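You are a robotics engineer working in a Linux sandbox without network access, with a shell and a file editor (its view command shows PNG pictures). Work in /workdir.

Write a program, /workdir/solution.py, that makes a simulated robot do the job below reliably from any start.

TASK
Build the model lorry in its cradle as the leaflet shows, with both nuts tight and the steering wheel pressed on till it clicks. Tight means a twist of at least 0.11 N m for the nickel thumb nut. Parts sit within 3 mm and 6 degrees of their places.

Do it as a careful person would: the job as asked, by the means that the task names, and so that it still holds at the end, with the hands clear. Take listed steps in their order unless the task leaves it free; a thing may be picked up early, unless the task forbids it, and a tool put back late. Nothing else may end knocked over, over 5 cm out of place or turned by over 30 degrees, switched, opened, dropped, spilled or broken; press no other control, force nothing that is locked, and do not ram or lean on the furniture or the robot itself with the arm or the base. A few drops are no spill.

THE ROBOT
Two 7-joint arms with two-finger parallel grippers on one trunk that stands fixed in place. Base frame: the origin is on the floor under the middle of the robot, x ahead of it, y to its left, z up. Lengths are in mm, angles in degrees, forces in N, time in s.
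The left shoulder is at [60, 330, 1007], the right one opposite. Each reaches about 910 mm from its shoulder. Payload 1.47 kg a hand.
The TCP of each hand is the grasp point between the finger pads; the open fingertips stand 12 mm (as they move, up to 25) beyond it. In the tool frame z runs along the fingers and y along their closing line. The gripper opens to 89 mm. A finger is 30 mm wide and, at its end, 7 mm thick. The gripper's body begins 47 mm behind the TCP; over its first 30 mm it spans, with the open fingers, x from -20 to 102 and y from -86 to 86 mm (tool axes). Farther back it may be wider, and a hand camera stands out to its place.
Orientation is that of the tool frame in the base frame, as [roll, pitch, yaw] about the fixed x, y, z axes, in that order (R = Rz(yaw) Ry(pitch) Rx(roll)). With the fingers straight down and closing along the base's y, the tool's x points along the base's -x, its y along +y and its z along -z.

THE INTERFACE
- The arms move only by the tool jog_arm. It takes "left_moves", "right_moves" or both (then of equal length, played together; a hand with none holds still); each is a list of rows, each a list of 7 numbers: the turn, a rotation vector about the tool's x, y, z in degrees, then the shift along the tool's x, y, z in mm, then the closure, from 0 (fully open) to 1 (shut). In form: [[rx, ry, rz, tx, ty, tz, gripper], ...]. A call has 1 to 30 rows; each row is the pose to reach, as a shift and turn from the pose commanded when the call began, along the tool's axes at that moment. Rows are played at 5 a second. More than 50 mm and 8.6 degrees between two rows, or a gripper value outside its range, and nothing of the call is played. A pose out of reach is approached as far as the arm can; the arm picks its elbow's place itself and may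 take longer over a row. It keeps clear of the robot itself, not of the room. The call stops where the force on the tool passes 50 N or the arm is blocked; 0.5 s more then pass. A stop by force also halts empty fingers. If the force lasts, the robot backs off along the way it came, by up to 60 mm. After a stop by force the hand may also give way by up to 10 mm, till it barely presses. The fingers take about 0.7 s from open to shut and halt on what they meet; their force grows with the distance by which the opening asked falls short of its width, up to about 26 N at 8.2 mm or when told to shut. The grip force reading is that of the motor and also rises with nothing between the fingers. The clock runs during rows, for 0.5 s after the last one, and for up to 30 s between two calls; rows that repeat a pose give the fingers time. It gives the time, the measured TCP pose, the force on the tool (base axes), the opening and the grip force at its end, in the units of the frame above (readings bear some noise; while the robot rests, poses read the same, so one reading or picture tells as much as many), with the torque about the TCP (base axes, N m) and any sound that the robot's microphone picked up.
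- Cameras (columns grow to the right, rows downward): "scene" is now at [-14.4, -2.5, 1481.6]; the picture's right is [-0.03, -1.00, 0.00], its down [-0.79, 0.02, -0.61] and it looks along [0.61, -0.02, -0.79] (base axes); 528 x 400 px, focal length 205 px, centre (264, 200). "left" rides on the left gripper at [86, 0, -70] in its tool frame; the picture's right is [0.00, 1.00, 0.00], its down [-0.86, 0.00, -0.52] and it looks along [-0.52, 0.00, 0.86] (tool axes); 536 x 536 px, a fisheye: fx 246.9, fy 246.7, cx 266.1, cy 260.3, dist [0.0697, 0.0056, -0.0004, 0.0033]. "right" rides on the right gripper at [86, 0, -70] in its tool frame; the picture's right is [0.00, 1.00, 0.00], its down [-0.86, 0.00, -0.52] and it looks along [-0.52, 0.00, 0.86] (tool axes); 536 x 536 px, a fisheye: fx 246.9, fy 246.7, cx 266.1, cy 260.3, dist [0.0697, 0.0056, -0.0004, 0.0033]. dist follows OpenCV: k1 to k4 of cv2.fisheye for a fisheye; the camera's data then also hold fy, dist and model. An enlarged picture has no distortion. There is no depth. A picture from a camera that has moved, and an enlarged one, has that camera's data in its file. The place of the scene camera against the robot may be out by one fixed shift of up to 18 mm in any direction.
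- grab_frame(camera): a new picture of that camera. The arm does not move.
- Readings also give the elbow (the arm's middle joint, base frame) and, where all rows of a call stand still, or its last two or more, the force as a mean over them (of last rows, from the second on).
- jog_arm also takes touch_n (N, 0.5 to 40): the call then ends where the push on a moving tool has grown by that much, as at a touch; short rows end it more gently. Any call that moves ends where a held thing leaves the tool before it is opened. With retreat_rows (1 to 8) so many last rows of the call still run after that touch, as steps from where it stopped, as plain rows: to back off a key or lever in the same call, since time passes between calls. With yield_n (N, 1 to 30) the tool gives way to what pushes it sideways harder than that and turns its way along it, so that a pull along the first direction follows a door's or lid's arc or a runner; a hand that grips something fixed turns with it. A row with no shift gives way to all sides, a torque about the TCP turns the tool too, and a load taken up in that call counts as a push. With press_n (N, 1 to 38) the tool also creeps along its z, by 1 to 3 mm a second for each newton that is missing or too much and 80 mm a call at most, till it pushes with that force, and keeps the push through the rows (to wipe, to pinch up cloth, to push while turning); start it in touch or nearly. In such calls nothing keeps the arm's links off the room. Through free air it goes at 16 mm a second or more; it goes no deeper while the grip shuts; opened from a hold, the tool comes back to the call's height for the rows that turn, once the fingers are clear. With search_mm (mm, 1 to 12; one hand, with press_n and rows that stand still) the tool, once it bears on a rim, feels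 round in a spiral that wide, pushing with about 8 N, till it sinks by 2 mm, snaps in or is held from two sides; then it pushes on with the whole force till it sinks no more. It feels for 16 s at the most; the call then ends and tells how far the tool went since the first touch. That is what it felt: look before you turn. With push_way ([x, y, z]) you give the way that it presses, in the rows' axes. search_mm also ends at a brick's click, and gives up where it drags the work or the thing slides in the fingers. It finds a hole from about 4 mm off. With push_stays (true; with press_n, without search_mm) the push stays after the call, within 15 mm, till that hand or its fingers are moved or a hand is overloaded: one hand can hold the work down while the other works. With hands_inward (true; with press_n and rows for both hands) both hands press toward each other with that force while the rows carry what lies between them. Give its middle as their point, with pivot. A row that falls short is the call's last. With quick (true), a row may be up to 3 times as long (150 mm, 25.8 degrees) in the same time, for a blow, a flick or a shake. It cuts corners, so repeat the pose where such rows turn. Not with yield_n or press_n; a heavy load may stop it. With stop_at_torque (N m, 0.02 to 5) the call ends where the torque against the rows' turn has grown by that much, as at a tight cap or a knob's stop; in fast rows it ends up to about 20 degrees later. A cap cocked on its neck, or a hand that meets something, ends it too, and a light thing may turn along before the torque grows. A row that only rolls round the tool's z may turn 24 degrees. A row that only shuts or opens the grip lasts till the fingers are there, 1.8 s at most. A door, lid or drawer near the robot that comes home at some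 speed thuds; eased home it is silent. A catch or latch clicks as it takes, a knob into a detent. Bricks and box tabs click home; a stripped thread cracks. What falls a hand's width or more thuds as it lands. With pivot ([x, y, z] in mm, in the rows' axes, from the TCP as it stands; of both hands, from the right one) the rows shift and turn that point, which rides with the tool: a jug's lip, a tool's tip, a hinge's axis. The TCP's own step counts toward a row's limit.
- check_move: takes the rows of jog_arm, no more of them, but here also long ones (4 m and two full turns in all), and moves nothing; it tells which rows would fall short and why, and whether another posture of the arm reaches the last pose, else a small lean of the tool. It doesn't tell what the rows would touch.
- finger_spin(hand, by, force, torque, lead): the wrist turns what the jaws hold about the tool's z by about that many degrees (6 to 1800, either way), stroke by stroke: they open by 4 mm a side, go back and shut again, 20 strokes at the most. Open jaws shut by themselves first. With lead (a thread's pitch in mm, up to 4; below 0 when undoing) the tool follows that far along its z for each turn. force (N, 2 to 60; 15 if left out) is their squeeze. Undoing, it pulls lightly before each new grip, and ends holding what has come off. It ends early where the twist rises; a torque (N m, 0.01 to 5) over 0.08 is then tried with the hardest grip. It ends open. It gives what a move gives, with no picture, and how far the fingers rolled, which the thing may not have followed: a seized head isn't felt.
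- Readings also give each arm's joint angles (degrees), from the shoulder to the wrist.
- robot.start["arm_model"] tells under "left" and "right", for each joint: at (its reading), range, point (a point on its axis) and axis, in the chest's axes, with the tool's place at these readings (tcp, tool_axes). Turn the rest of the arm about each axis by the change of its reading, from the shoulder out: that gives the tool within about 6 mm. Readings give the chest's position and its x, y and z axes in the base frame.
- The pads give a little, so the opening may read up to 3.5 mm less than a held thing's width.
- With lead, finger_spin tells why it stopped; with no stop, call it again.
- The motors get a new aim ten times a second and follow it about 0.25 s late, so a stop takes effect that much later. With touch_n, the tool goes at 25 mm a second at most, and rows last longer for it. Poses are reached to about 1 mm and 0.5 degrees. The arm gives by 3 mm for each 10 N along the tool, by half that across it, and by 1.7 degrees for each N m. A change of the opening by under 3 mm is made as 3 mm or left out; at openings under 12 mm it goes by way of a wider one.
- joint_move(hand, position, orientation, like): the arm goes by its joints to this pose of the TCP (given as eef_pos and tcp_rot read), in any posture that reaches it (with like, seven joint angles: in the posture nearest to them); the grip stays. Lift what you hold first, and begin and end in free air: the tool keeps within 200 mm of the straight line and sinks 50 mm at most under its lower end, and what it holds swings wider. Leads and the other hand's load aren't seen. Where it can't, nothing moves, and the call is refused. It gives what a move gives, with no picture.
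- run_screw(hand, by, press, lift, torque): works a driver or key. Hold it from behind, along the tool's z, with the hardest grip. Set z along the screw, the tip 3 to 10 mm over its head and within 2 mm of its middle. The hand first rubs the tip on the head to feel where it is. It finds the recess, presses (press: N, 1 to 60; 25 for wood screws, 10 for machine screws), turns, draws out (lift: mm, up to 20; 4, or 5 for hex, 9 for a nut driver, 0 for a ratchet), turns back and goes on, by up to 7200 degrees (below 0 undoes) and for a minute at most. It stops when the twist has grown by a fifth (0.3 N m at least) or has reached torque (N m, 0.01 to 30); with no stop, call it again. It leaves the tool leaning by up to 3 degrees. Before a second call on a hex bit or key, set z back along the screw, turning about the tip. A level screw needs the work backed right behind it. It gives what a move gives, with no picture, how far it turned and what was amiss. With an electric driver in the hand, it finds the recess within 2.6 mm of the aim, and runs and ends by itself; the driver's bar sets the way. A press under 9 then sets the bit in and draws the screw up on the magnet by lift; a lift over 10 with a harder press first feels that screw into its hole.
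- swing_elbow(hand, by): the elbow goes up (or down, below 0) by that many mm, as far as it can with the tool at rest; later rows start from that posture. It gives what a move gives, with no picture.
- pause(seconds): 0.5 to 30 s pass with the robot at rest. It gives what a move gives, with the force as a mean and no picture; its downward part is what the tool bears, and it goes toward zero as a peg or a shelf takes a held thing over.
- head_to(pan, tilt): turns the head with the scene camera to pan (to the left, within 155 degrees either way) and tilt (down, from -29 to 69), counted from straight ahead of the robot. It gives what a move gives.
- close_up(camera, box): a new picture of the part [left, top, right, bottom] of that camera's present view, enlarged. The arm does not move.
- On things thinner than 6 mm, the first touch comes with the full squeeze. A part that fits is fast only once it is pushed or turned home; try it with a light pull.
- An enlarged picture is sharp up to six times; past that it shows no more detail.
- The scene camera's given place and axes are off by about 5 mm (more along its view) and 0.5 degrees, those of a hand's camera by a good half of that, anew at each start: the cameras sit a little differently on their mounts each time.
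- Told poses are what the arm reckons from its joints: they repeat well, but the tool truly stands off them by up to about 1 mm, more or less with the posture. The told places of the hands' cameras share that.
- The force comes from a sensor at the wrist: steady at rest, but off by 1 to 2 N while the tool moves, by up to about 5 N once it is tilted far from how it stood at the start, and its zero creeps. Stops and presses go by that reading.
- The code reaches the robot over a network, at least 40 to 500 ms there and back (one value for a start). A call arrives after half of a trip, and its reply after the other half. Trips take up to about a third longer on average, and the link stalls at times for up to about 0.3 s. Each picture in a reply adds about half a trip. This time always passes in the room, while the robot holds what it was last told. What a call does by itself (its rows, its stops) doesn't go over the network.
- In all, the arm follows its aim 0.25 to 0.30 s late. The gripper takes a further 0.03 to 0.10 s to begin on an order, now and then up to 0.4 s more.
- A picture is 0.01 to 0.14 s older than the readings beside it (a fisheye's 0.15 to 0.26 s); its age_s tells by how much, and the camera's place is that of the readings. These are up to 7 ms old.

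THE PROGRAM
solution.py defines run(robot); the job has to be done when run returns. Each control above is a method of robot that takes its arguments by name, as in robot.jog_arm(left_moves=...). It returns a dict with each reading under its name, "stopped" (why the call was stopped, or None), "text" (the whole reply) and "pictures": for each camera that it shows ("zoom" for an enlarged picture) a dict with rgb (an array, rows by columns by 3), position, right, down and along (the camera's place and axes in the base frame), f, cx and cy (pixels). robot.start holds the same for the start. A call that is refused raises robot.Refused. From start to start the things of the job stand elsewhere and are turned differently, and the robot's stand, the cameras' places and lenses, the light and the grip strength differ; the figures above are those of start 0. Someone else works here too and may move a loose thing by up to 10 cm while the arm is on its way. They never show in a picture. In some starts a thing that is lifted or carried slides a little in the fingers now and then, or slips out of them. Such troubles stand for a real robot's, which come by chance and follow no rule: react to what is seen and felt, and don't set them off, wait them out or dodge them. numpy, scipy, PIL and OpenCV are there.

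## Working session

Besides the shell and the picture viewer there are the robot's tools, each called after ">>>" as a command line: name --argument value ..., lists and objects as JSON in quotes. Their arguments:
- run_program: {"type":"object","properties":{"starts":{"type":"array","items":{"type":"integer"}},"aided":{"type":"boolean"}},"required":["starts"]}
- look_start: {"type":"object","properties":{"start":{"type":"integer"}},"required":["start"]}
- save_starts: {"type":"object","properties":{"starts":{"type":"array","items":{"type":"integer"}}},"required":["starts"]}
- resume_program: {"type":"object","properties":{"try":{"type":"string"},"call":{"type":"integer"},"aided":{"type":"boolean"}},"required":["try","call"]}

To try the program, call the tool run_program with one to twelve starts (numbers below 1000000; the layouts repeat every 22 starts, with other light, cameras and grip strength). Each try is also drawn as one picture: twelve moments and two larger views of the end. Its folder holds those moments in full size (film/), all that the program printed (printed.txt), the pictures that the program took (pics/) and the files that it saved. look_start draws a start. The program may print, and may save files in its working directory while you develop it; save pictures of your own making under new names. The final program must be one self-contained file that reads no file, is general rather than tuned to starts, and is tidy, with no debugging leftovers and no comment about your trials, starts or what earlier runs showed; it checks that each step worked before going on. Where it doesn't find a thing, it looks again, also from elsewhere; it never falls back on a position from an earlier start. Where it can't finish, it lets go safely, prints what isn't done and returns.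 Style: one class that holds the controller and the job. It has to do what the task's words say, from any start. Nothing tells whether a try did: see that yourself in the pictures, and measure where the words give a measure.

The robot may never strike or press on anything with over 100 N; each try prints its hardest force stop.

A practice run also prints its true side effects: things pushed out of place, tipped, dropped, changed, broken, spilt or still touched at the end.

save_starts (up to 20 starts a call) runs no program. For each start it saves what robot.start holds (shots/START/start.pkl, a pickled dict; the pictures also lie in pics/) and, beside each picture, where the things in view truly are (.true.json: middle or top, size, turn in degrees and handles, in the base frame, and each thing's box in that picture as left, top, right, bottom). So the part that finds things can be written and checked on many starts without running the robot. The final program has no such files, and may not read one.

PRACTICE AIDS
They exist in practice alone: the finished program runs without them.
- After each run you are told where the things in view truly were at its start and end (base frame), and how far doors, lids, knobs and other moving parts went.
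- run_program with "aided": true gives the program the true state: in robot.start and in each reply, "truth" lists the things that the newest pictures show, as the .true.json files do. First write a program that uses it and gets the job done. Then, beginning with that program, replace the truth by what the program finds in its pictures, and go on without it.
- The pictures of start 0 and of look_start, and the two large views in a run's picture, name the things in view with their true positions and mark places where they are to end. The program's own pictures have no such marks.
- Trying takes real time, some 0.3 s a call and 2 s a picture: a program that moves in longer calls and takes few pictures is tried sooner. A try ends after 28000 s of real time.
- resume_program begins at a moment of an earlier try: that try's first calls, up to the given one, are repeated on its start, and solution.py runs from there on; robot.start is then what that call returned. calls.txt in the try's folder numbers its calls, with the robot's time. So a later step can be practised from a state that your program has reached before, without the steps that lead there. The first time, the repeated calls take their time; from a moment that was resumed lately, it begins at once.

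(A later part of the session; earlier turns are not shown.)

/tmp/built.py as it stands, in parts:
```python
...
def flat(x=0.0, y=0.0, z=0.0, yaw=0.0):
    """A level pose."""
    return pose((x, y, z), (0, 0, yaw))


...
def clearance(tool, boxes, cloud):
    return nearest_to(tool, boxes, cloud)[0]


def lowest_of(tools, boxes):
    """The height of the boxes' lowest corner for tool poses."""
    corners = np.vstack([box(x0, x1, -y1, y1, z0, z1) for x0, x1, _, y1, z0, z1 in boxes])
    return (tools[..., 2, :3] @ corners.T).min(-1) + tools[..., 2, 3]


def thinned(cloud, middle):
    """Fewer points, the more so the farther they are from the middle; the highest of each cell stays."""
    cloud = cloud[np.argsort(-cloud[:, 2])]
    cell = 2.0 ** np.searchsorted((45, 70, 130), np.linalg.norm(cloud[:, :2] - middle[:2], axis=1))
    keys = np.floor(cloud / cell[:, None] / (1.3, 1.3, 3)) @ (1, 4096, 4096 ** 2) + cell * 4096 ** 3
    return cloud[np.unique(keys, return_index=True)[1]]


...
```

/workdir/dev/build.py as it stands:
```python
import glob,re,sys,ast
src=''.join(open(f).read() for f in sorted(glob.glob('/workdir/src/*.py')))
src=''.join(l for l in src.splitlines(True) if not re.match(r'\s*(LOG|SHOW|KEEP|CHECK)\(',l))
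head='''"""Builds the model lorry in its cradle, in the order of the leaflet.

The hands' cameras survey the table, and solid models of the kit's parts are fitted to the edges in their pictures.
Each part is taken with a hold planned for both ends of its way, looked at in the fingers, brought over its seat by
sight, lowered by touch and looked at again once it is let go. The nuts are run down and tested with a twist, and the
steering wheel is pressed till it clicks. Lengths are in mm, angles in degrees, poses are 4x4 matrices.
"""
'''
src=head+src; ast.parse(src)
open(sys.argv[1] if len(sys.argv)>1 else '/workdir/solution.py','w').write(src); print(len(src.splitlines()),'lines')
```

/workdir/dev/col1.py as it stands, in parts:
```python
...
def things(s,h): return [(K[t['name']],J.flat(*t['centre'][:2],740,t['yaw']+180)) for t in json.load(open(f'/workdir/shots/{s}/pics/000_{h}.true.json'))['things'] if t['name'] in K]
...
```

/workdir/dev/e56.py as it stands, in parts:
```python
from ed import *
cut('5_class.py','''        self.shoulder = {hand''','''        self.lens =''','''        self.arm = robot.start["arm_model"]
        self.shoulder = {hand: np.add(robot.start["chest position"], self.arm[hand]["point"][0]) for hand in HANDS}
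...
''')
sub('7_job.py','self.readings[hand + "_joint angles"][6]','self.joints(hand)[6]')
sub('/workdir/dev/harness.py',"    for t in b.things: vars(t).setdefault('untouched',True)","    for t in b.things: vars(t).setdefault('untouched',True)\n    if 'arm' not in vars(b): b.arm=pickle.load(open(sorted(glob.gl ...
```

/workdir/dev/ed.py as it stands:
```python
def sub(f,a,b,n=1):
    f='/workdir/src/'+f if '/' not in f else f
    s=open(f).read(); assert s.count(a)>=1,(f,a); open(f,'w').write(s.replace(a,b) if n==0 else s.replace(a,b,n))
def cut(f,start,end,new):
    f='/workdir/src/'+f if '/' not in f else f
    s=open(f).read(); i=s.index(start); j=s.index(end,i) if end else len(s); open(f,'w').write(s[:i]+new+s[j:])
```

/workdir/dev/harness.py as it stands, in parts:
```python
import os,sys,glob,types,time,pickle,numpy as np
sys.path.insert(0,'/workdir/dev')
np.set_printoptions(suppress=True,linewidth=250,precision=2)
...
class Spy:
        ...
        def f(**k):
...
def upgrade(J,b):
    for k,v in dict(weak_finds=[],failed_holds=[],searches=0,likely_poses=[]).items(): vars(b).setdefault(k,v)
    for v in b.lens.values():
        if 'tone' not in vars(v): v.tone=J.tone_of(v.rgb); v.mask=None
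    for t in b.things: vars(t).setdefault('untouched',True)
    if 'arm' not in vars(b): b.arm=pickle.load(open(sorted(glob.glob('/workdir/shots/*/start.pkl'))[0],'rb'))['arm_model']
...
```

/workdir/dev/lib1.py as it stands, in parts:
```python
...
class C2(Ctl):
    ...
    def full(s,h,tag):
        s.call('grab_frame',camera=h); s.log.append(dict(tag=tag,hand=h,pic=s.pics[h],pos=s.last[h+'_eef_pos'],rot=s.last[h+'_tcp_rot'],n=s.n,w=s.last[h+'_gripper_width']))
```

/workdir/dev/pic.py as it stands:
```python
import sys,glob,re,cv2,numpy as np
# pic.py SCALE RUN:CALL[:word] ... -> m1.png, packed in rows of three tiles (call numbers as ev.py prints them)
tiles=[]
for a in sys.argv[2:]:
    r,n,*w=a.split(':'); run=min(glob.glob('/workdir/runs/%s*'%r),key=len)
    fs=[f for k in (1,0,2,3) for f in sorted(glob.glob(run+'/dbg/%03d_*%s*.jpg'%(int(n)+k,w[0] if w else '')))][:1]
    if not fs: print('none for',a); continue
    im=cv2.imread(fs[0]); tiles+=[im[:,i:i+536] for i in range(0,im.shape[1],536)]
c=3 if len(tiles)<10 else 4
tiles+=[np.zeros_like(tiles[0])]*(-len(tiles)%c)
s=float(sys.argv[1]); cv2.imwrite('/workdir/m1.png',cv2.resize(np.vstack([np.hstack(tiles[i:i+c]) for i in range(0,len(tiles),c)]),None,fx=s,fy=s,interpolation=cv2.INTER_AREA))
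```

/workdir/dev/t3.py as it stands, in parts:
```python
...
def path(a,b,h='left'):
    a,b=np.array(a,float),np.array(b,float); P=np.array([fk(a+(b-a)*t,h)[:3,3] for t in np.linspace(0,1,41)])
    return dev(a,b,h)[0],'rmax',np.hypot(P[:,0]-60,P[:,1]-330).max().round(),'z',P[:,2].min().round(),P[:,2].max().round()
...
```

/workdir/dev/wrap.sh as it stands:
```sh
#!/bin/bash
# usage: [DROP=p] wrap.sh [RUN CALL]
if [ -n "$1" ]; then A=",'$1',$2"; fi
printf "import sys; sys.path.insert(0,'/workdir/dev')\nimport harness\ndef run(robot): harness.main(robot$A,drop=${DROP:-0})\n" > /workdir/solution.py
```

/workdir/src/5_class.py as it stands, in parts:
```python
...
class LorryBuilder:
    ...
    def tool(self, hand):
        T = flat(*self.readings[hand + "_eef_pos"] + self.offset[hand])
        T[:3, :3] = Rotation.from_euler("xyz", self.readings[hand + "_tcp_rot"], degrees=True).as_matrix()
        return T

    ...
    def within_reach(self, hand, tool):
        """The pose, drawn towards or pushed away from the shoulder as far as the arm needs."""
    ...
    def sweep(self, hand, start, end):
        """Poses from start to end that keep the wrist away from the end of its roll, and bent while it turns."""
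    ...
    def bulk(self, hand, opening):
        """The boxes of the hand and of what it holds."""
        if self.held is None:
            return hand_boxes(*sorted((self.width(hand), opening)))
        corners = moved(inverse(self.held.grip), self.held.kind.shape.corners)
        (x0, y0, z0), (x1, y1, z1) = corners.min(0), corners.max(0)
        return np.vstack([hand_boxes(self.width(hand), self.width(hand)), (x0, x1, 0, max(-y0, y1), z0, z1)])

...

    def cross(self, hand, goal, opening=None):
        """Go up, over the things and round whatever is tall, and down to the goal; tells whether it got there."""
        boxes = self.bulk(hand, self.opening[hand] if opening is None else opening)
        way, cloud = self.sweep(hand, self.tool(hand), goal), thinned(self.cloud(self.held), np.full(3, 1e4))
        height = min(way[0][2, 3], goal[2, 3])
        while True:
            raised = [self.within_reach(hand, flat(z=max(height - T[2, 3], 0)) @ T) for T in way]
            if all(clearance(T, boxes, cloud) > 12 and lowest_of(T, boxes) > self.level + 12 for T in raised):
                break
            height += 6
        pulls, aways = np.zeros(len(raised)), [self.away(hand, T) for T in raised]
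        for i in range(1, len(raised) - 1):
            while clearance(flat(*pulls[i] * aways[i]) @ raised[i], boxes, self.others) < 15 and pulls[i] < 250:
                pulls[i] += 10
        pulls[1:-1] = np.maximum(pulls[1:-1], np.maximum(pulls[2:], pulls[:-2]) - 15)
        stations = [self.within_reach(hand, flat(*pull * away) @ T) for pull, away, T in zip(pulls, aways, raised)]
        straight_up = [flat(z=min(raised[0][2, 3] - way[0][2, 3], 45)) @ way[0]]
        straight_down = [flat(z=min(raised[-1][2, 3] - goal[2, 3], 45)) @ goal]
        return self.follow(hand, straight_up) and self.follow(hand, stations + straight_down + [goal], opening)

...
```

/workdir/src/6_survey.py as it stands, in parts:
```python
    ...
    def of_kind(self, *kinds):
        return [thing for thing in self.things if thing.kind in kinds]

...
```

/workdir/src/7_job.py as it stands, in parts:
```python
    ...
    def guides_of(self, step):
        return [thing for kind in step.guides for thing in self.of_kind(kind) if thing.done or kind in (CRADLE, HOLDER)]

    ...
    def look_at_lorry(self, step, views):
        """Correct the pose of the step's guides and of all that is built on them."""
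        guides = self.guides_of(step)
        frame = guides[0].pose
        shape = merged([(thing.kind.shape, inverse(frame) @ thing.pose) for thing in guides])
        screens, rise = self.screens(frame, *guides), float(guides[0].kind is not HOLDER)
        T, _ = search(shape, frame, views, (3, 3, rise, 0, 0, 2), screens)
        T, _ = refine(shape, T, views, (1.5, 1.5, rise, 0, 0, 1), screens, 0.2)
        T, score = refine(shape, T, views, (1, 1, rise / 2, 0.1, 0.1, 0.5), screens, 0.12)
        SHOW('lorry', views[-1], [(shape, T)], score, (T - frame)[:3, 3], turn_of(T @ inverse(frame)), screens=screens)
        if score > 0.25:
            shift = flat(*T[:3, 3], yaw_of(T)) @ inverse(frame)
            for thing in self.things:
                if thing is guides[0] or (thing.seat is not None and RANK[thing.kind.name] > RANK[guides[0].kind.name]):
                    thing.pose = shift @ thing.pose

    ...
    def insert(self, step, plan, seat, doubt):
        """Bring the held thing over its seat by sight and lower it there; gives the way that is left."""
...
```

```bash
cd /workdir && python3 dev/ev.py 062_start116 590 800 | cut -c1-170 | head -90; python3 dev/pic.py 0.6 062_start116:629 062_start116:632 062_start116:637 062_start116:643 062_start116:661 062_start116:667
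```

```text
594 touch [0.42 -0.61 1.61]
595 press 16 [1.52 -2.21 1.51]
596 press 24 snap [1.32 -2.41 0.11]
598 plan cab (left, c2.3 w48, tip, [0, 0, 19], [-25.04, -0, 0], [-89.76, -0, 0], goal 0 room 20.0) 
601 refit cab [0.79 0.79 0.79] [-1.21 0.84 -0.48] 0.0
601 plan cab (left, c2.2 w48, tip, [0, 0, 19], [-25.03, 0, -0], [-89.76, -0, 0], goal 0 room 20.0) 
607 grasp [0.33 0.33 -0.38]
609 kept 0.65
612 kept 0.65
616 down 0.4
618 placed cab [0.69 0.69 0.69 0.45]
618 sits [-1.2 -0.22 0.59] [0.24 0.4 -0.03] aside 1.0 rise 0.8
618 sits [-1.2 -0.22 0.59] [0.24 0.4 -0.03] aside 1.0 rise 0.8
618 plan roof (left, c9.4 w52, tip, [-7.83, 0, 8.12], [-22.63, 20, 0], [-89.63, 20, 0], goal 0 room 10.6) 
621 refit roof [0.91 0.91 0.91] [-0.41 0.59 -0.05] -0.03
621 plan roof (left, c9.2 w52, tip, [-3.39, 0, 7.61], [-22.66, 20, -0], [-89.63, 20, 0], goal 0 room 7.5) 
627 grasp [0.58 -0.03 -0.07]
629 kept 0.63
632 kept 0.54
635 down -0.2
637 placed roof [0.51 0.6 0.51 0.51]
640 placed roof [0.6 0.6 0.37 0.37]
640 sits [1.7 4.97 -1.55] [-0.54 -0.23 -0.76] aside 5.3 rise -1.2
643 placed roof [0.6 0.59 0.59 0.59]
643 sits [1.61 1.78 -4.79] [0.12 0.14 -0.68] aside 2.4 rise -4.7
643 sits [1.61 1.78 -4.79] [0.12 0.14 -0.68] aside 2.4 rise -4.7
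643 SETBACK the roof is not home
645 plan roof None (+16)
645 drag left [-31.82 31.82 0] 2.2025710764264055 ([628.55, 28.49, 844.39], 0, 0)
652 search roof [[630.5, 24.93, 823.33], [602.69, 49.65, 791.41]]
661 locate roof 0.7 [620.74 24.51 842.27] 8.09
661 sits [2.98 13.36 -2.81] [-8.08 -0.3 -1.4] aside 14.8 rise 0.9
664 placed cab [0.33 0.36 0.37 0.25]
667 placed cab [0.34 0.25 0.35 0.24]
670 placed cab [0.27 0.28 0.29 0.26]
670 SETBACK the cab has been knocked off its seat
672 plan roof (left, c2.2 w44, tip, [-0, -0.88, 4.99], [-0.36, -1.92, 0.4], [-0.36, -1.92, 0.4], goal 0 room 15.0) 
674 refit roof [0.68 0.68 0.69] [-0.34 -0.08 -0.18] 0.12
674 plan roof (left, c2.1 w44, tip, [-0, -0.88, 4.99], [-0.24, -1.92, 0.4], [-0.36, -1.92, 0.4], goal 0 room 15.0) 
680 grasp [-0.38 0.48 0.73]
689 search cab [[610.61, 26.96, 792.97], [417.34, -12.65, 749.26], [691.31, 37.96, 747.92]]
698 locate cab 0.55 [627.55 24.92 796.83] 7.97
698 sits [-0.15 3.03 3.04] [-7.97 0.02 -0.54] aside 8.7 rise 6.4
698 plan cab (left, c2.7 w48, tip, [0, 0, 51], [90.17, 0.02, -7.97], [-89.3, -0, 0], goal 0 room 16.0) 
701 refit cab [0.42 0.42 0.42] [0.37 -0.5 -0.23] -0.24
701 plan cab (left, c2.7 w48, tip, [0, 0, 51], [89.93, 0.02, -7.97], [-89.3, -0, 0], goal 0 room 15.7) 
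707 grasp [0.77 -1.08 -0.01]
709 kept 0.66
712 kept 0.64
720 down -0.1
722 placed cab [0.68 0.68 0.68 0.68]
722 sits [-0.22 0.65 -0.19] [0.05 0.3 0.07] aside 0.6 rise -0.1
722 sits [-0.22 0.65 -0.19] [0.05 0.3 0.07] aside 0.6 rise -0.1
727 search roof [[475.36, 47.5, 749.15], [475.79, 47.92, 748.6]]
738 locate roof 0.96 [476.69 46.72 749.15] 0.0
738 sits [23.47 155.16 -90.57] [0 0 -0.89] aside 156.9 rise -90.6
741 placed cab [0.73 0.73 0.73 0.72]
741 sits [0.15 0.6 -0.74] [-0.22 0.04 0.25] aside 0.8 rise -0.6
741 sits [0.15 0.6 -0.74] [-0.22 0.04 0.25] aside 0.8 rise -0.6
741 plan roof (left, c4.4 w44, tip, [-0, -0, 5.15], [-0.24, -0, -0], [0.62, 0.22, -0.04], goal 0 room 20.0) 
744 refit roof [0.84 0.84 0.84] [-0.03 -0.22 0.39] -0.01
744 plan roof (left, c4.3 w44, tip, [-0, -0, 5.15], [-0.25, -0, -0], [0.62, 0.22, -0.04], goal 0 room 20.0) 
750 grasp [-0.28 -0.22 0.02]
752 kept 0.43
755 kept 0.49
759 down -0.4
761 placed roof [0.66 0.66 0.65 0.64]
761 sits [0.49 0.61 -0.37] [0.18 0.06 0.04] aside 0.8 rise -0.3
761 sits [0.49 0.61 -0.37] [0.18 0.06 0.04] aside 0.8 rise -0.3
765 FINISHED []
```

View /workdir/m1.png

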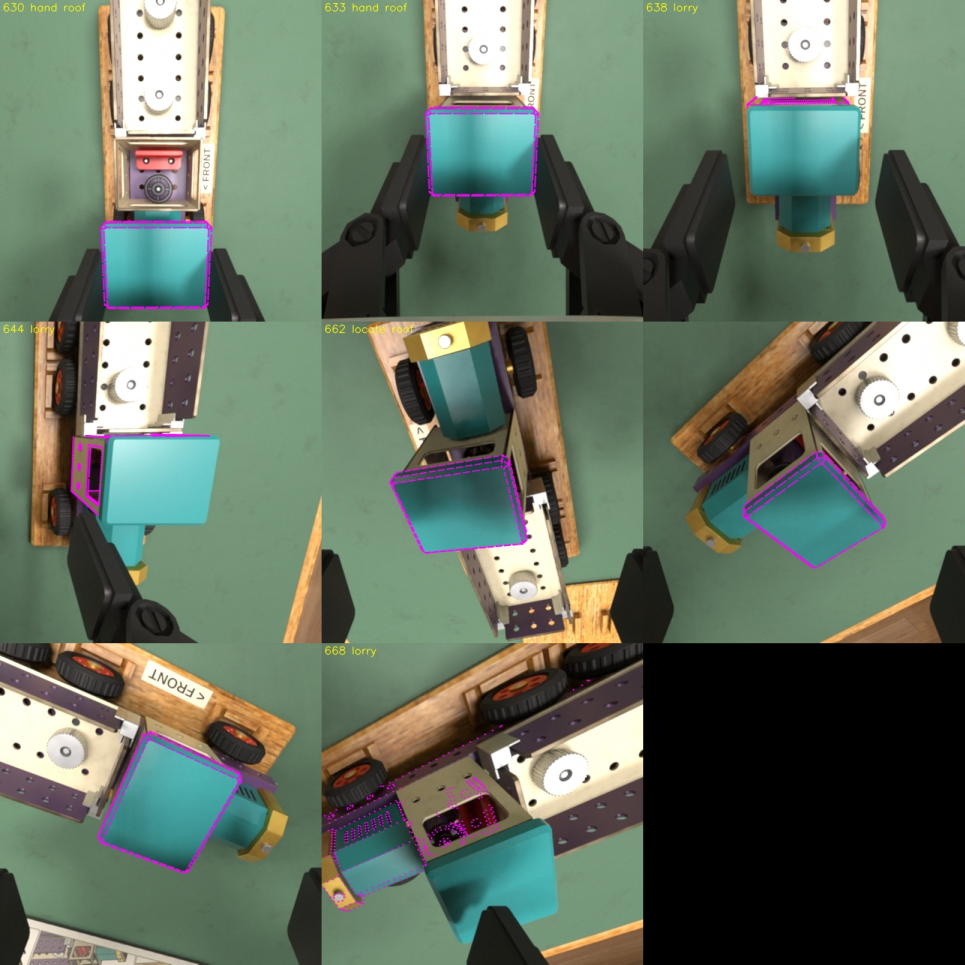

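```bash
cd /workdir && grep -n "def sits" -A16 src/*.py | cut -d- -f3- ; python3 dev/ev.py 062_start210 350 430 | cut -c1-170 | head -50; python3 dev/pic.py 0.6 062_start210:358 062_start210:361 062_start210:367:placed 062_start210:370:placed 062_start210:373:placed 062_start210:386
```

```text
src/3_see.py:222:def sits(kind, T, goal):
    """Whether a thing at T is on a goal: not beside it, not turned, and nowhere too high."""
    error = min(inverse(goal) @ T @ kind.alike, key=lambda offset: np.linalg.norm(turn_of(offset)))
    shifts = moved(error, kind.shape.corners) - kind.shape.corners
    LOG('   sits', error[:3, 3], turn_of(error), 'aside %.1f rise %.1f' % (np.linalg.norm(shifts[:, :2].mean(0)), shifts[:, 2].max()))
    return radius_of(shifts.mean(0)) < 2.2 and np.linalg.norm(turn_of(error)) < 9 and shifts[:, 2].max() < 1.8


def leads_in(view, kind, top, ignored):
    """Where, over the points of a top and off the ignored ones, a weighed view shows most evidence for the kind."""
    level, leads = top[0, 2], []
    scale = view.fx / (view.pose[2, 3] - level)

    def pixels_of(points):
        return project(view, points[moved(inverse(view.pose), points)[:, 2] > 80]).astype(np.int32)

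    wanted = cv2.fillConvexPoly(np.zeros_like(view.evidence), cv2.convexHull(pixels_of(top)), 1)
350 refit end board [0.28 0.58 0.58] [-0.79 -2.71 -0.06] 0.04
350 plan end board (right, c11.4 w41, tip, [0, -0.54, 21.07], [43.08, 30, -0], [-44.77, 30, 0], goal 1 room 10.7) 
356 grasp [-0.67 0.37 0.19]
358 kept 0.64
358 apparent 3.48 SLID
361 kept 0.76
365 down -0.1
367 placed end board [0.58 0.55 0.58 0.58]
367 sits [-0.11 -0.06 0.04] [0.23 -0.02 1.88] aside 0.2 rise 0.1
370 placed end board [0.44 0.34 0.38 0.38]
373 placed end board [0.43 0.4 0.39 0.42]
373 SETBACK the end board is not home
377 search end board [[629.53, -19.73, 804.91]]
386 locate end board 0.5 [627.38 -19.83 808.72] 14.48
386 sits [1.64 -95.91 0.22] [14.48 0.21 2.62] aside 99.4 rise 0.5
386 sits [1.64 8.39 0.22] [14.48 0.21 2.62] aside 5.2 rise 0.5
386 plan end board (right, c5.2 w1, tip, [0, 0, 21], [47.83, -0.12, -14.48], [45.21, -0, 0], goal 1 room 3.6) 
389 refit end board [0.7 0.43 0.42] [0.64 -0.07 -0.03] -0.6
389 plan end board (right, c4.8 w1, tip, [0, 0, 21], [47.23, -0.12, -14.48], [45.21, -0, 0], goal 1 room 3.5) 
395 grasp [-0.12 -0.53 0.72]
397 kept 0.34
400 kept 0.44
404 down 0.2
406 placed end board [0.77 0.77 0.72 0.69]
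406 sits [-0.34 -0.05 -0.36] [0.27 -0 -0.01] aside 0.4 rise -0.4
409 placed end board [0.72 0.72 0.72 0.72]
409 sits [-0.32 0.18 -0.43] [0.53 -0.06 -0.03] aside 0.3 rise -0.4
409 sits [-0.32 0.18 -0.43] [0.53 -0.06 -0.03] aside 0.3 rise -0.4
409 plan end board (right, c14.2 w41, tip, [-0, 10.79, -1.14], [43.04, 40, -0], [-44.3, 40, 0], goal 0 room 13.7) 
412 refit end board [0.29 0.58 0.58] [0.02 -3.39 -0.01] 0.07
412 plan end board (right, c14.1 w41, tip, [-0, 10.79, -1.14], [43.1, 40, -0], [-44.3, 40, 0], goal 0 room 12.9) 
418 grasp [0.18 -0.04 0.46]
420 kept 0.63
423 kept 0.58
428 down 0.8
430 placed end board [0.66 0.66 0.64 0.63]
430 sits [0.18 0.23 -0.11] [0.07 0.14 0.12] aside 0.3 rise -0.1
```

View /workdir/m1.png

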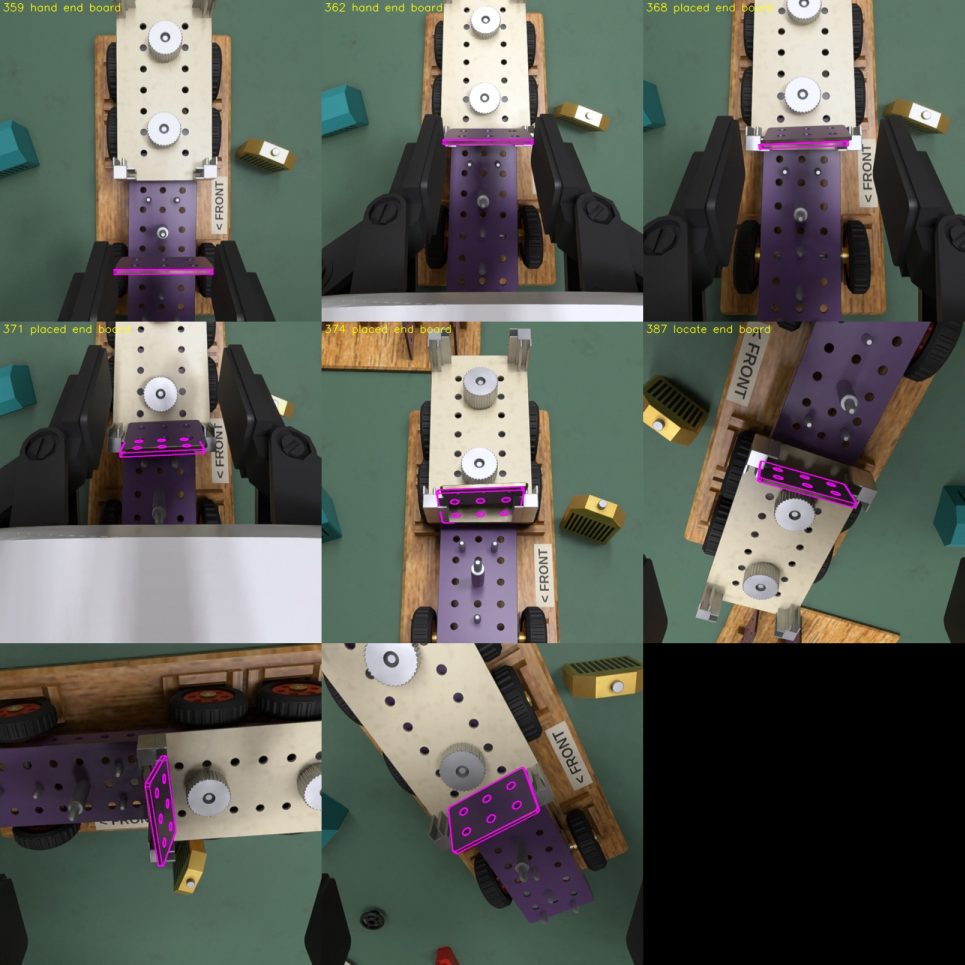

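```bash
cd /workdir/dev && cat > /tmp/e.py <<'E'
import sys; sys.path.insert(0,'/workdir/dev')
from ed import *
sub('7_job.py','''        guides = self.guides_of(step)
        frame = guides[0].pose
''','''        guides = self.guides_of(step)
        if step.kind is ROOF and self.held is None:  # once it is on, the roof hides the cab
            guides += self.of_kind(BED, BONNET, RADIATOR)
        frame = guides[0].pose
''')
sub('/workdir/dev/harness.py','''    for v in b.lens.values():
        if 'tone\'''','''    vars(b).setdefault('mount',{h:J.CAMERA_MOUNT for h in J.HANDS})
    for v in b.lens.values():
        if 'tone\'''')
E
python3 /tmp/e.py; cat slips.py | head -40; python3 slips.py 55 | tail -70
```

```text
import glob,re,numpy as np,sys
def arr(s): return np.array([float(x) for x in re.findall(r'-?\d+\.?\d*',s)])
for f in sorted(glob.glob('/workdir/runs/0[3-9]*/log.txt')+glob.glob('/workdir/runs/1*/log.txt')):
    L=open(f).read().split('\n')
    if f.split('/')[-2]<sys.argv[1]: continue
    for i,l in enumerate(L):
        m=re.match(r'SETBACK the (.*) slipped',l)
        if not m or any('INJECT' in x for x in L[i-5:i]): continue
        calls=[(j,x) for j,x in enumerate(L[:i]) if re.match(r'\d+ \d+/\d+ (jog|joint)',x)]
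        (_,prev),(_,c)=calls[-3],calls[-2]
        P=lambda x:[arr(y) for y in re.findall(r'\[[^\]]*\]',re.sub(r'\{[^}]*\}','',x))[:2]]
        p,r=P(c); p0,_=P(prev)
        g=[j for j in range(i) if L[j].startswith('grasp')][-1]; ng=sum(j>g for j,_ in calls)-1
        pl=[L[j] for j in range(g) if L[j].startswith('plan')][-1]; w=re.search(r' w(\d+)',pl).group(1)
        loc=None
        for x in L[i:]:
            if x.startswith('plan') or x.startswith('SETBACK a'): break
            mm=re.match(r'\s+locate '+m.group(1)+r' (\S+) (\[.*\]) (\S+)',x)
            if mm and (loc is None or float(mm.group(1))>loc[0]): loc=(float(mm.group(1)),arr(mm.group(2)),float(mm.group(3)))
        row=re.search(r'row (\d+)',c)
        s='%-13s %-14s w%-2s call %d row %s/%s z %3.0f from %3.0f moved %3.0f'%(f.split('/')[-2],m.group(1),w,ng,row and row.group(1),c.split()[4],p[2]-740,p0[2]-740,np.linalg.norm((p-p0)[:2]))
        if loc:
            d=(loc[1]-p)[:2]; a=np.radians(r[2]); s+=' | dist %3.0f toolx %4.0f y %4.0f tilt %3.0f'%(np.linalg.norm(d),d@[np.cos(a),np.sin(a)],d@[-np.sin(a),np.cos(a)],loc[2])
        print(s)
```

```bash
cd /workdir/dev && python3 slips.py 040 | tail -70
```

```text
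041_start2    wheel set      w4  call 0 row None/2 z  36 from  36 moved   0
041_start2    wheel set      w4  call 1 row None/3 z  80 from  36 moved   0
041_start20   nut            w19 call 0 row None/2 z  28 from  28 moved   0
041_start8    wheel set      w4  call 0 row None/2 z  38 from  37 moved   0
045_start4    load bed       w58 call 0 row None/2 z  39 from  39 moved   0 | dist  28 toolx   27 y    7 tilt   4
047_start2    chassis        w44 call 1 row None/3 z  84 from  39 moved   1 | dist 100 toolx  -31 y  -95 tilt 166
047_start4    end board      w1  call 1 row None/3 z  96 from  50 moved   1 | dist 136 toolx  -86 y -105 tilt  90
047_start4    end board      w41 call 1 row None/3 z  72 from  28 moved   1 | dist  36 toolx  -26 y   25 tilt  88
047_start7    nut            w19 call 1 row None/3 z  74 from  29 moved   1 | dist  21 toolx  -19 y   -9 tilt   7
047_start7    bonnet         w32 call 1 row None/2 z  53 from  41 moved   1 | dist   2 toolx   -1 y    2 tilt   0
047_start7    cab            w40 call 1 row None/3 z 120 from  75 moved   0 | dist  95 toolx   -1 y  -95 tilt  90
047_start8    wheel set      w4  call 1 row None/3 z  81 from  36 moved   1 | dist   9 toolx   -3 y   -9 tilt   0
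047_start8    end board      w1  call 0 row None/2 z  50 from  50 moved   0 | dist   0 toolx   -0 y    0 tilt   0
047_start8    side board     w1  call 0 row None/2 z  50 from  50 moved   0 | dist  15 toolx   15 y    1 tilt   0
049_start17   nut            w19 call 2 row 7/11 z 100 from  73 moved 188 | dist  59 toolx   46 y  -37 tilt   0
049_start18   load bed       w58 call 1 row 3/3 z  71 from  26 moved   0 | dist   5 toolx   -2 y    4 tilt   0
049_start18   end board      w1  call 2 row 10/17 z 140 from  96 moved 177 | dist 108 toolx  101 y  -38 tilt  90
049_start18   end board      w41 call 1 row 3/3 z  72 from  28 moved   1 | dist  11 toolx   11 y   -1 tilt  90
049_start18   end board      w28 call 1 row 3/3 z  71 from  28 moved   1 | dist  14 toolx   14 y   -1 tilt  90
049_start18   side board     w1  call 1 row 3/3 z  93 from  48 moved   1
049_start19   wheel set      w4  call 1 row 3/3 z  81 from  36 moved   1 | dist   7 toolx   -4 y    6 tilt  76
049_start19   nut            w19 call 1 row 2/2 z  47 from  29 moved   0 | dist   1 toolx   -0 y   -1 tilt   0
052_start18   side board     w28 call 2 row 9/22 z 100 from  69 moved  91 | dist 116 toolx   33 y -111 tilt  90
052_start18   bonnet         w38 call 1 row 3/3 z  86 from  41 moved   0 | dist  44 toolx  -44 y   -4 tilt 180
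054_start14   chassis        w44 call 1 row 3/3 z  85 from  39 moved   1 | dist  25 toolx  -14 y  -21 tilt   0
054_start14   radiator       w36 call 1 row 2/2 z  64 from  46 moved   0 | dist  10 toolx  -10 y   -2 tilt  90
054_start19   side board     w1  call 1 row 3/3 z  93 from  48 moved   0 | dist  10 toolx   10 y   -0 tilt   0
054_start2    bonnet         w32 call 2 row 12/26 z 112 from  86 moved  33 | dist  18 toolx    3 y  -18 tilt  83
054_start20   side board     w1  call 1 row 3/3 z  92 from  47 moved   1 | dist  12 toolx    0 y  -12 tilt  64
054_start20   side board     w28 call 1 row 3/3 z  72 from  28 moved   1 | dist  20 toolx   20 y    1 tilt  90
054_start20   radiator       w36 call 1 row 3/3 z  76 from  30 moved   0 | dist  32 toolx  -30 y   11 tilt  90
054_start4    load bed       w58 call 1 row 3/3 z  72 from  26 moved   0 | dist   7 toolx   -1 y   -7 tilt   0
057_start121  end board      w1  call 1 row 3/3 z  94 from  49 moved   1 | dist   0 toolx    0 y   -0 tilt   0
057_start121  end board      w1  call 1 row 3/3 z  90 from  45 moved   0 | dist  17 toolx   -0 y   17 tilt  90
057_start121  end board      w41 call 2 row 22/26 z 133 from  69 moved 124 | dist 100 toolx  -61 y  -79 tilt  90
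057_start121  side board     w1  call 2 row 4/30 z 144 from  94 moved  22 | dist  26 toolx  -23 y  -12 tilt  90
060_start114  wheel set      w4  call 2 row 7/11 z  97 from  82 moved 185 | dist  81 toolx  -36 y   73 tilt  25
060_start123  wheel set      w4  call 2 row 5/16 z  92 from  82 moved  62 | dist  74 toolx   26 y   69 tilt  76
061_start116  wheel set      w4  call 1 row 3/3 z  81 from  36 moved   0 | dist  18 toolx    1 y  -18 tilt  76
061_start116  end board      w1  call 1 row 3/3 z  95 from  50 moved   0 | dist  14 toolx    1 y  -14 tilt  90
061_start116  side board     w1  call 2 row 7/7 z 142 from 130 moved  20 | dist  13 toolx   13 y    1 tilt  16
061_start116  cab            w48 call 1 row 3/3 z 160 from 115 moved   0 | dist  12 toolx   12 y    2 tilt   0
061_start139  side board     w1  call 1 row 3/3 z  95 from  50 moved   1 | dist   7 toolx    7 y   -0 tilt   0
061_start150  chassis        w44 call 2 row 11/23 z  98 from  83 moved  58 | dist  25 toolx  -25 y    3 tilt  18
061_start150  cab            w40 call 2 row 5/28 z 176 from  76 moved   6 | dist  95 toolx   95 y   -3 tilt   0
062_start116  load bed       w58 call 1 row 3/3 z  72 from  27 moved   1 | dist   5 toolx    4 y   -3 tilt   0
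062_start205  wheel set      w4  call 2 row 9/16 z 102 from  82 moved 231 | dist  58 toolx  -44 y   37 tilt  81
062_start205  wheel set      w37 call 2 row 17/17 z  58 from  89 moved 261 | dist  46 toolx   46 y   -0 tilt  76
062_start205  chassis        w44 call 6 row 12/15 z  69 from  78 moved   1 | dist  14 toolx   14 y   -1 tilt   0
062_start206  roof           w44 call 2 row 4/15 z 143 from  74 moved  38 | dist  43 toolx   42 y   12 tilt 167
062_start207  wheel set      w4  call 2 row 8/8 z  66 from  66 moved 142 | dist  13 toolx   12 y    4 tilt   9
062_start207  steering wheel w19 call 2 row 28/30 z 134 from  76 moved 158 | dist  97 toolx   62 y  -75 tilt  52
062_start208  end board      w1  call 1 row 3/3 z  94 from  49 moved   0 | dist  15 toolx    1 y   15 tilt  67
```

```bash
cd /workdir/dev && cat > /tmp/e.py <<'E'
import sys; sys.path.insert(0,'/workdir/dev')
from ed import *
cut('5_class.py','''    def cross(self, hand, goal, opening=None):''','''        pulls, aways =''','''    def raised_over(self, hand, way, boxes):
        """The poses of a way, raised over the things. With a load, they rise only as they near what is high."""
        cloud = thinned(self.cloud(self.held), np.full(3, 1e4))
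        heights = np.full(len(way), min(way[0][2, 3], way[-1][2, 3]))

        def raised(i):
            return self.within_reach(hand, flat(z=max(heights[i] - way[i][2, 3], 0)) @ way[i])

        numbers = np.arange(len(way))
        for i in (*numbers, *numbers):
            while clearance(raised(i), boxes, cloud) <= 12 or lowest_of(raised(i), boxes) <= self.level + 12:
                heights[i] += 6
            heights = np.maximum(heights, heights[i] - (self.held is not None) * 20 * (abs(numbers - i) - 1).clip(0))
        return [raised(i) for i in numbers]

    def cross(self, hand, goal, opening=None):
        """Go up, over the things and round whatever is tall, and down to the goal; tells whether it got there."""
        boxes = self.bulk(hand, self.opening[hand] if opening is None else opening)
        way = self.sweep(hand, self.tool(hand), goal)
        raised = self.raised_over(hand, way, boxes)
''')
E
python3 /tmp/e.py; grep -n "def raised_over" -A34 ../src/5_class.py
```

```text
221:    def raised_over(self, hand, way, boxes):
222-        """The poses of a way, raised over the things. With a load, they rise only as they near what is high."""
223-        cloud = thinned(self.cloud(self.held), np.full(3, 1e4))
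224-        heights = np.full(len(way), min(way[0][2, 3], way[-1][2, 3]))
225-
226-        def raised(i):
227-            return self.within_reach(hand, flat(z=max(heights[i] - way[i][2, 3], 0)) @ way[i])
228-
229-        numbers = np.arange(len(way))
230-        for i in (*numbers, *numbers):
231-            while clearance(raised(i), boxes, cloud) <= 12 or lowest_of(raised(i), boxes) <= self.level + 12:
232-                heights[i] += 6
233-            heights = np.maximum(heights, heights[i] - (self.held is not None) * 20 * (abs(numbers - i) - 1).clip(0))
234-        return [raised(i) for i in numbers]
235-
236-    def cross(self, hand, goal, opening=None):
237-        """Go up, over the things and round whatever is tall, and down to the goal; tells whether it got there."""
238-        boxes = self.bulk(hand, self.opening[hand] if opening is None else opening)
239-        way = self.sweep(hand, self.tool(hand), goal)
240-        raised = self.raised_over(hand, way, boxes)
241-        pulls, aways = np.zeros(len(raised)), [self.away(hand, T) for T in raised]
242-        for i in range(1, len(raised) - 1):
243-            while clearance(flat(*pulls[i] * aways[i]) @ raised[i], boxes, self.others) < 15 and pulls[i] < 250:
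244-                pulls[i] += 10
245-        pulls[1:-1] = np.maximum(pulls[1:-1], np.maximum(pulls[2:], pulls[:-2]) - 15)
246-        stations = [self.within_reach(hand, flat(*pull * away) @ T) for pull, away, T in zip(pulls, aways, raised)]
247-        straight_up = [flat(z=min(raised[0][2, 3] - way[0][2, 3], 45)) @ way[0]]
248-        straight_down = [flat(z=min(raised[-1][2, 3] - goal[2, 3], 45)) @ goal]
249-        return self.follow(hand, straight_up) and self.follow(hand, stations + straight_down + [goal], opening)
250-
251-    def park(self, hand):
252-        bearing = 20 if hand == "left" else -60
253-        place = self.shoulder[hand] + 300 * direction(bearing)
254-        self.travel(hand, tool_pose((*place[:2], self.level + 360), bearing))
255-        self.busy_hand = None
```

```bash
cd /workdir/dev && cat > /tmp/e.py <<'E'
import sys; sys.path.insert(0,'/workdir/dev')
from ed import *
cut('5_class.py','''        heights = np.full(len(way), min(way[0][2, 3], way[-1][2, 3]))''','''    def cross(self, hand''','''        needs, numbers = np.full(len(way), min(way[0][2, 3], way[-1][2, 3])), np.arange(len(way))
        ramps = (0 if self.held is None else 20) * (abs(numbers - numbers[:, None]) - 1).clip(0)
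        while True:
            heights = (needs - ramps).max(axis=1)
            raised = [self.within_reach(hand, flat(z=max(height - T[2, 3], 0)) @ T) for height, T in zip(heights, way)]
            low = [clearance(T, boxes, cloud) < 12 or lowest_of(T, boxes) < self.level + 12 for T in raised]
            if not any(low):
                return raised
            needs[low] = heights[low] + 6

''')
E
python3 /tmp/e.py; cat > /tmp/t.py <<'E'
import sys; sys.path.insert(0,'/workdir/dev')
from off import *
import glob
np.set_printoptions(suppress=True,linewidth=170)
fs=sorted(glob.glob('/workdir/runs/062_start206/state_*.pkl'))
print([f[-7:-4] for f in fs])
E
python3 /tmp/t.py; grep -n "roof slipped" -B12 ../runs/062_start206/log.txt | cut -c1-200; grep -n "def clearance" -A12 ../src/4_plan.py; grep -n "def thinned" -A10 ../src/4_plan.py
```

```text
['000', '070', '086', '090', '006', '108', '113', '117', '132', '136', '152', '156', '171', '176', '194', '199', '241', '259', '265', '324', '340', '347', '362', '369', '385', '392', '408', '416', '433', '441', '460', '464', '479', '484', '502', '508', '518', '536', '542', '556', '589', '688', '802', '918']
843-546 884/973 jog_a l 13  [479.3, 289.3, 812.4] [179.9, -0.1, 72.8] w 68.4 F [-0.1, 0.1, -0.1] [8, 6, -2, 138, 0, 35, 78]  
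844-   refit roof [0.98 0.98 0.98] [-0.53  0.38 -0.05] -0.0
845-plan roof ('left', 'c4.3 w44', 'tip', array([-0.  , -0.  ,  5.15]), array([72.6, -0. , -0. ]), array([-0.8, -0. ,  0. ]), 'goal 0 room 20.0')
846-548 885/975 jog_a l 2  [479.4, 289.3, 812.5] [179.9, -0.1, 72.8] w 68.4 F [0.1, 0.1, -0.1] [8, 6, -2, 138, 0, 35, 78]  
847-549 886/976 jog_a l 5  [479.4, 290.3, 786.0] [179.9, -0.1, 72.8] w 58.4 F [0.2, -0.2, 0.1] [8, 10, -2, 139, 0, 31, 78]  
848-550 886/978 jog_a l 2 {'touch_n': 3} [479.5, 290.3, 775.0] [179.9, -0.1, 72.8] w 58.4 F [0.1, -0.1, 0.0] [8, 12, -2, 139, 1, 29, 78]  
849-551 886/979 jog_a l 4 {'touch_n': 3} [479.0, 290.3, 768.7] [179.9, -0.1, 72.8] w 58.4 F [-0.1, 0.2, 0.2] [8, 13, -2, 139, 1, 28, 78]  
850-552 887/980 jog_a l 2  [479.1, 290.3, 768.9] [179.9, -0.1, 72.8] w 43.9 F [0.1, 0.1, 0.4] [8, 13, -2, 139, 1, 28, 78]  
851-grasp [-0.51  0.02  0.21] [ 0.1 -0.1  0.2] 43.9
852-553 888/982 jog_a l 3  [479.5, 290.6, 813.7] [179.9, -0.1, 72.8] w 43.9 F [0.0, 0.2, -0.5] [8, 6, -2, 138, 0, 36, 78]  
853-554 888/983 jog_a l 15  [472.4, 252.8, 883.1] [179.9, 0.0, 60.0] w 34.5 F [0.1, -0.2, -0.1] [10, -3, 0, 135, 0, 48, 70] stopped in row 4 (left hand): the held thing left the tool; the comman {'hea
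854-555 889/984 jog_a l 2  [472.3, 252.5, 883.2] [179.9, 0.0, 60.0] w 54.3 F [0.2, -0.1, 0.1] [10, -3, 0, 135, 0, 48, 70]  {'heard': 'thud'}
855:SETBACK the roof slipped out of the fingers
105:def clearance(tool, boxes, cloud):
106-    return nearest_to(tool, boxes, cloud)[0]
107-
108-
109-def lowest_of(tools, boxes):
110-    """The height of the boxes' lowest corner for tool poses."""
111-    corners = np.vstack([box(x0, x1, -y1, y1, z0, z1) for x0, x1, _, y1, z0, z1 in boxes])
112-    return (tools[..., 2, :3] @ corners.T).min(-1) + tools[..., 2, 3]
113-
114-
115-def thinned(cloud, middle):
116-    """Fewer points, the more so the farther they are from the middle; the highest of each cell stays."""
117-    cloud = cloud[np.argsort(-cloud[:, 2])]
115:def thinned(cloud, middle):
116-    """Fewer points, the more so the farther they are from the middle; the highest of each cell stays."""
117-    cloud = cloud[np.argsort(-cloud[:, 2])]
118-    cell = 2.0 ** np.searchsorted((45, 70, 130), np.linalg.norm(cloud[:, :2] - middle[:2], axis=1))
119-    keys = np.floor(cloud / cell[:, None] / (1.3, 1.3, 3)) @ (1, 4096, 4096 ** 2) + cell * 4096 ** 3
120-    return cloud[np.unique(keys, return_index=True)[1]]
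121-
122-
123-def holds_of(kind, frame, width):
124-    """For each way the tool may point at a thing: the places from which it pinches it, and how poor a hold each is."""
125-    cloud, middle = moved(inverse(frame), kind.shape.cloud), moved(inverse(frame), kind.middle)
```

```bash
cd /workdir && python3 dev/build.py /tmp/x.py && dev/wrap.sh && cat solution.py | head -20
```

```text
2362 lines
import sys; sys.path.insert(0,'/workdir/dev')
import harness
def run(robot): harness.main(robot,drop=0)
```

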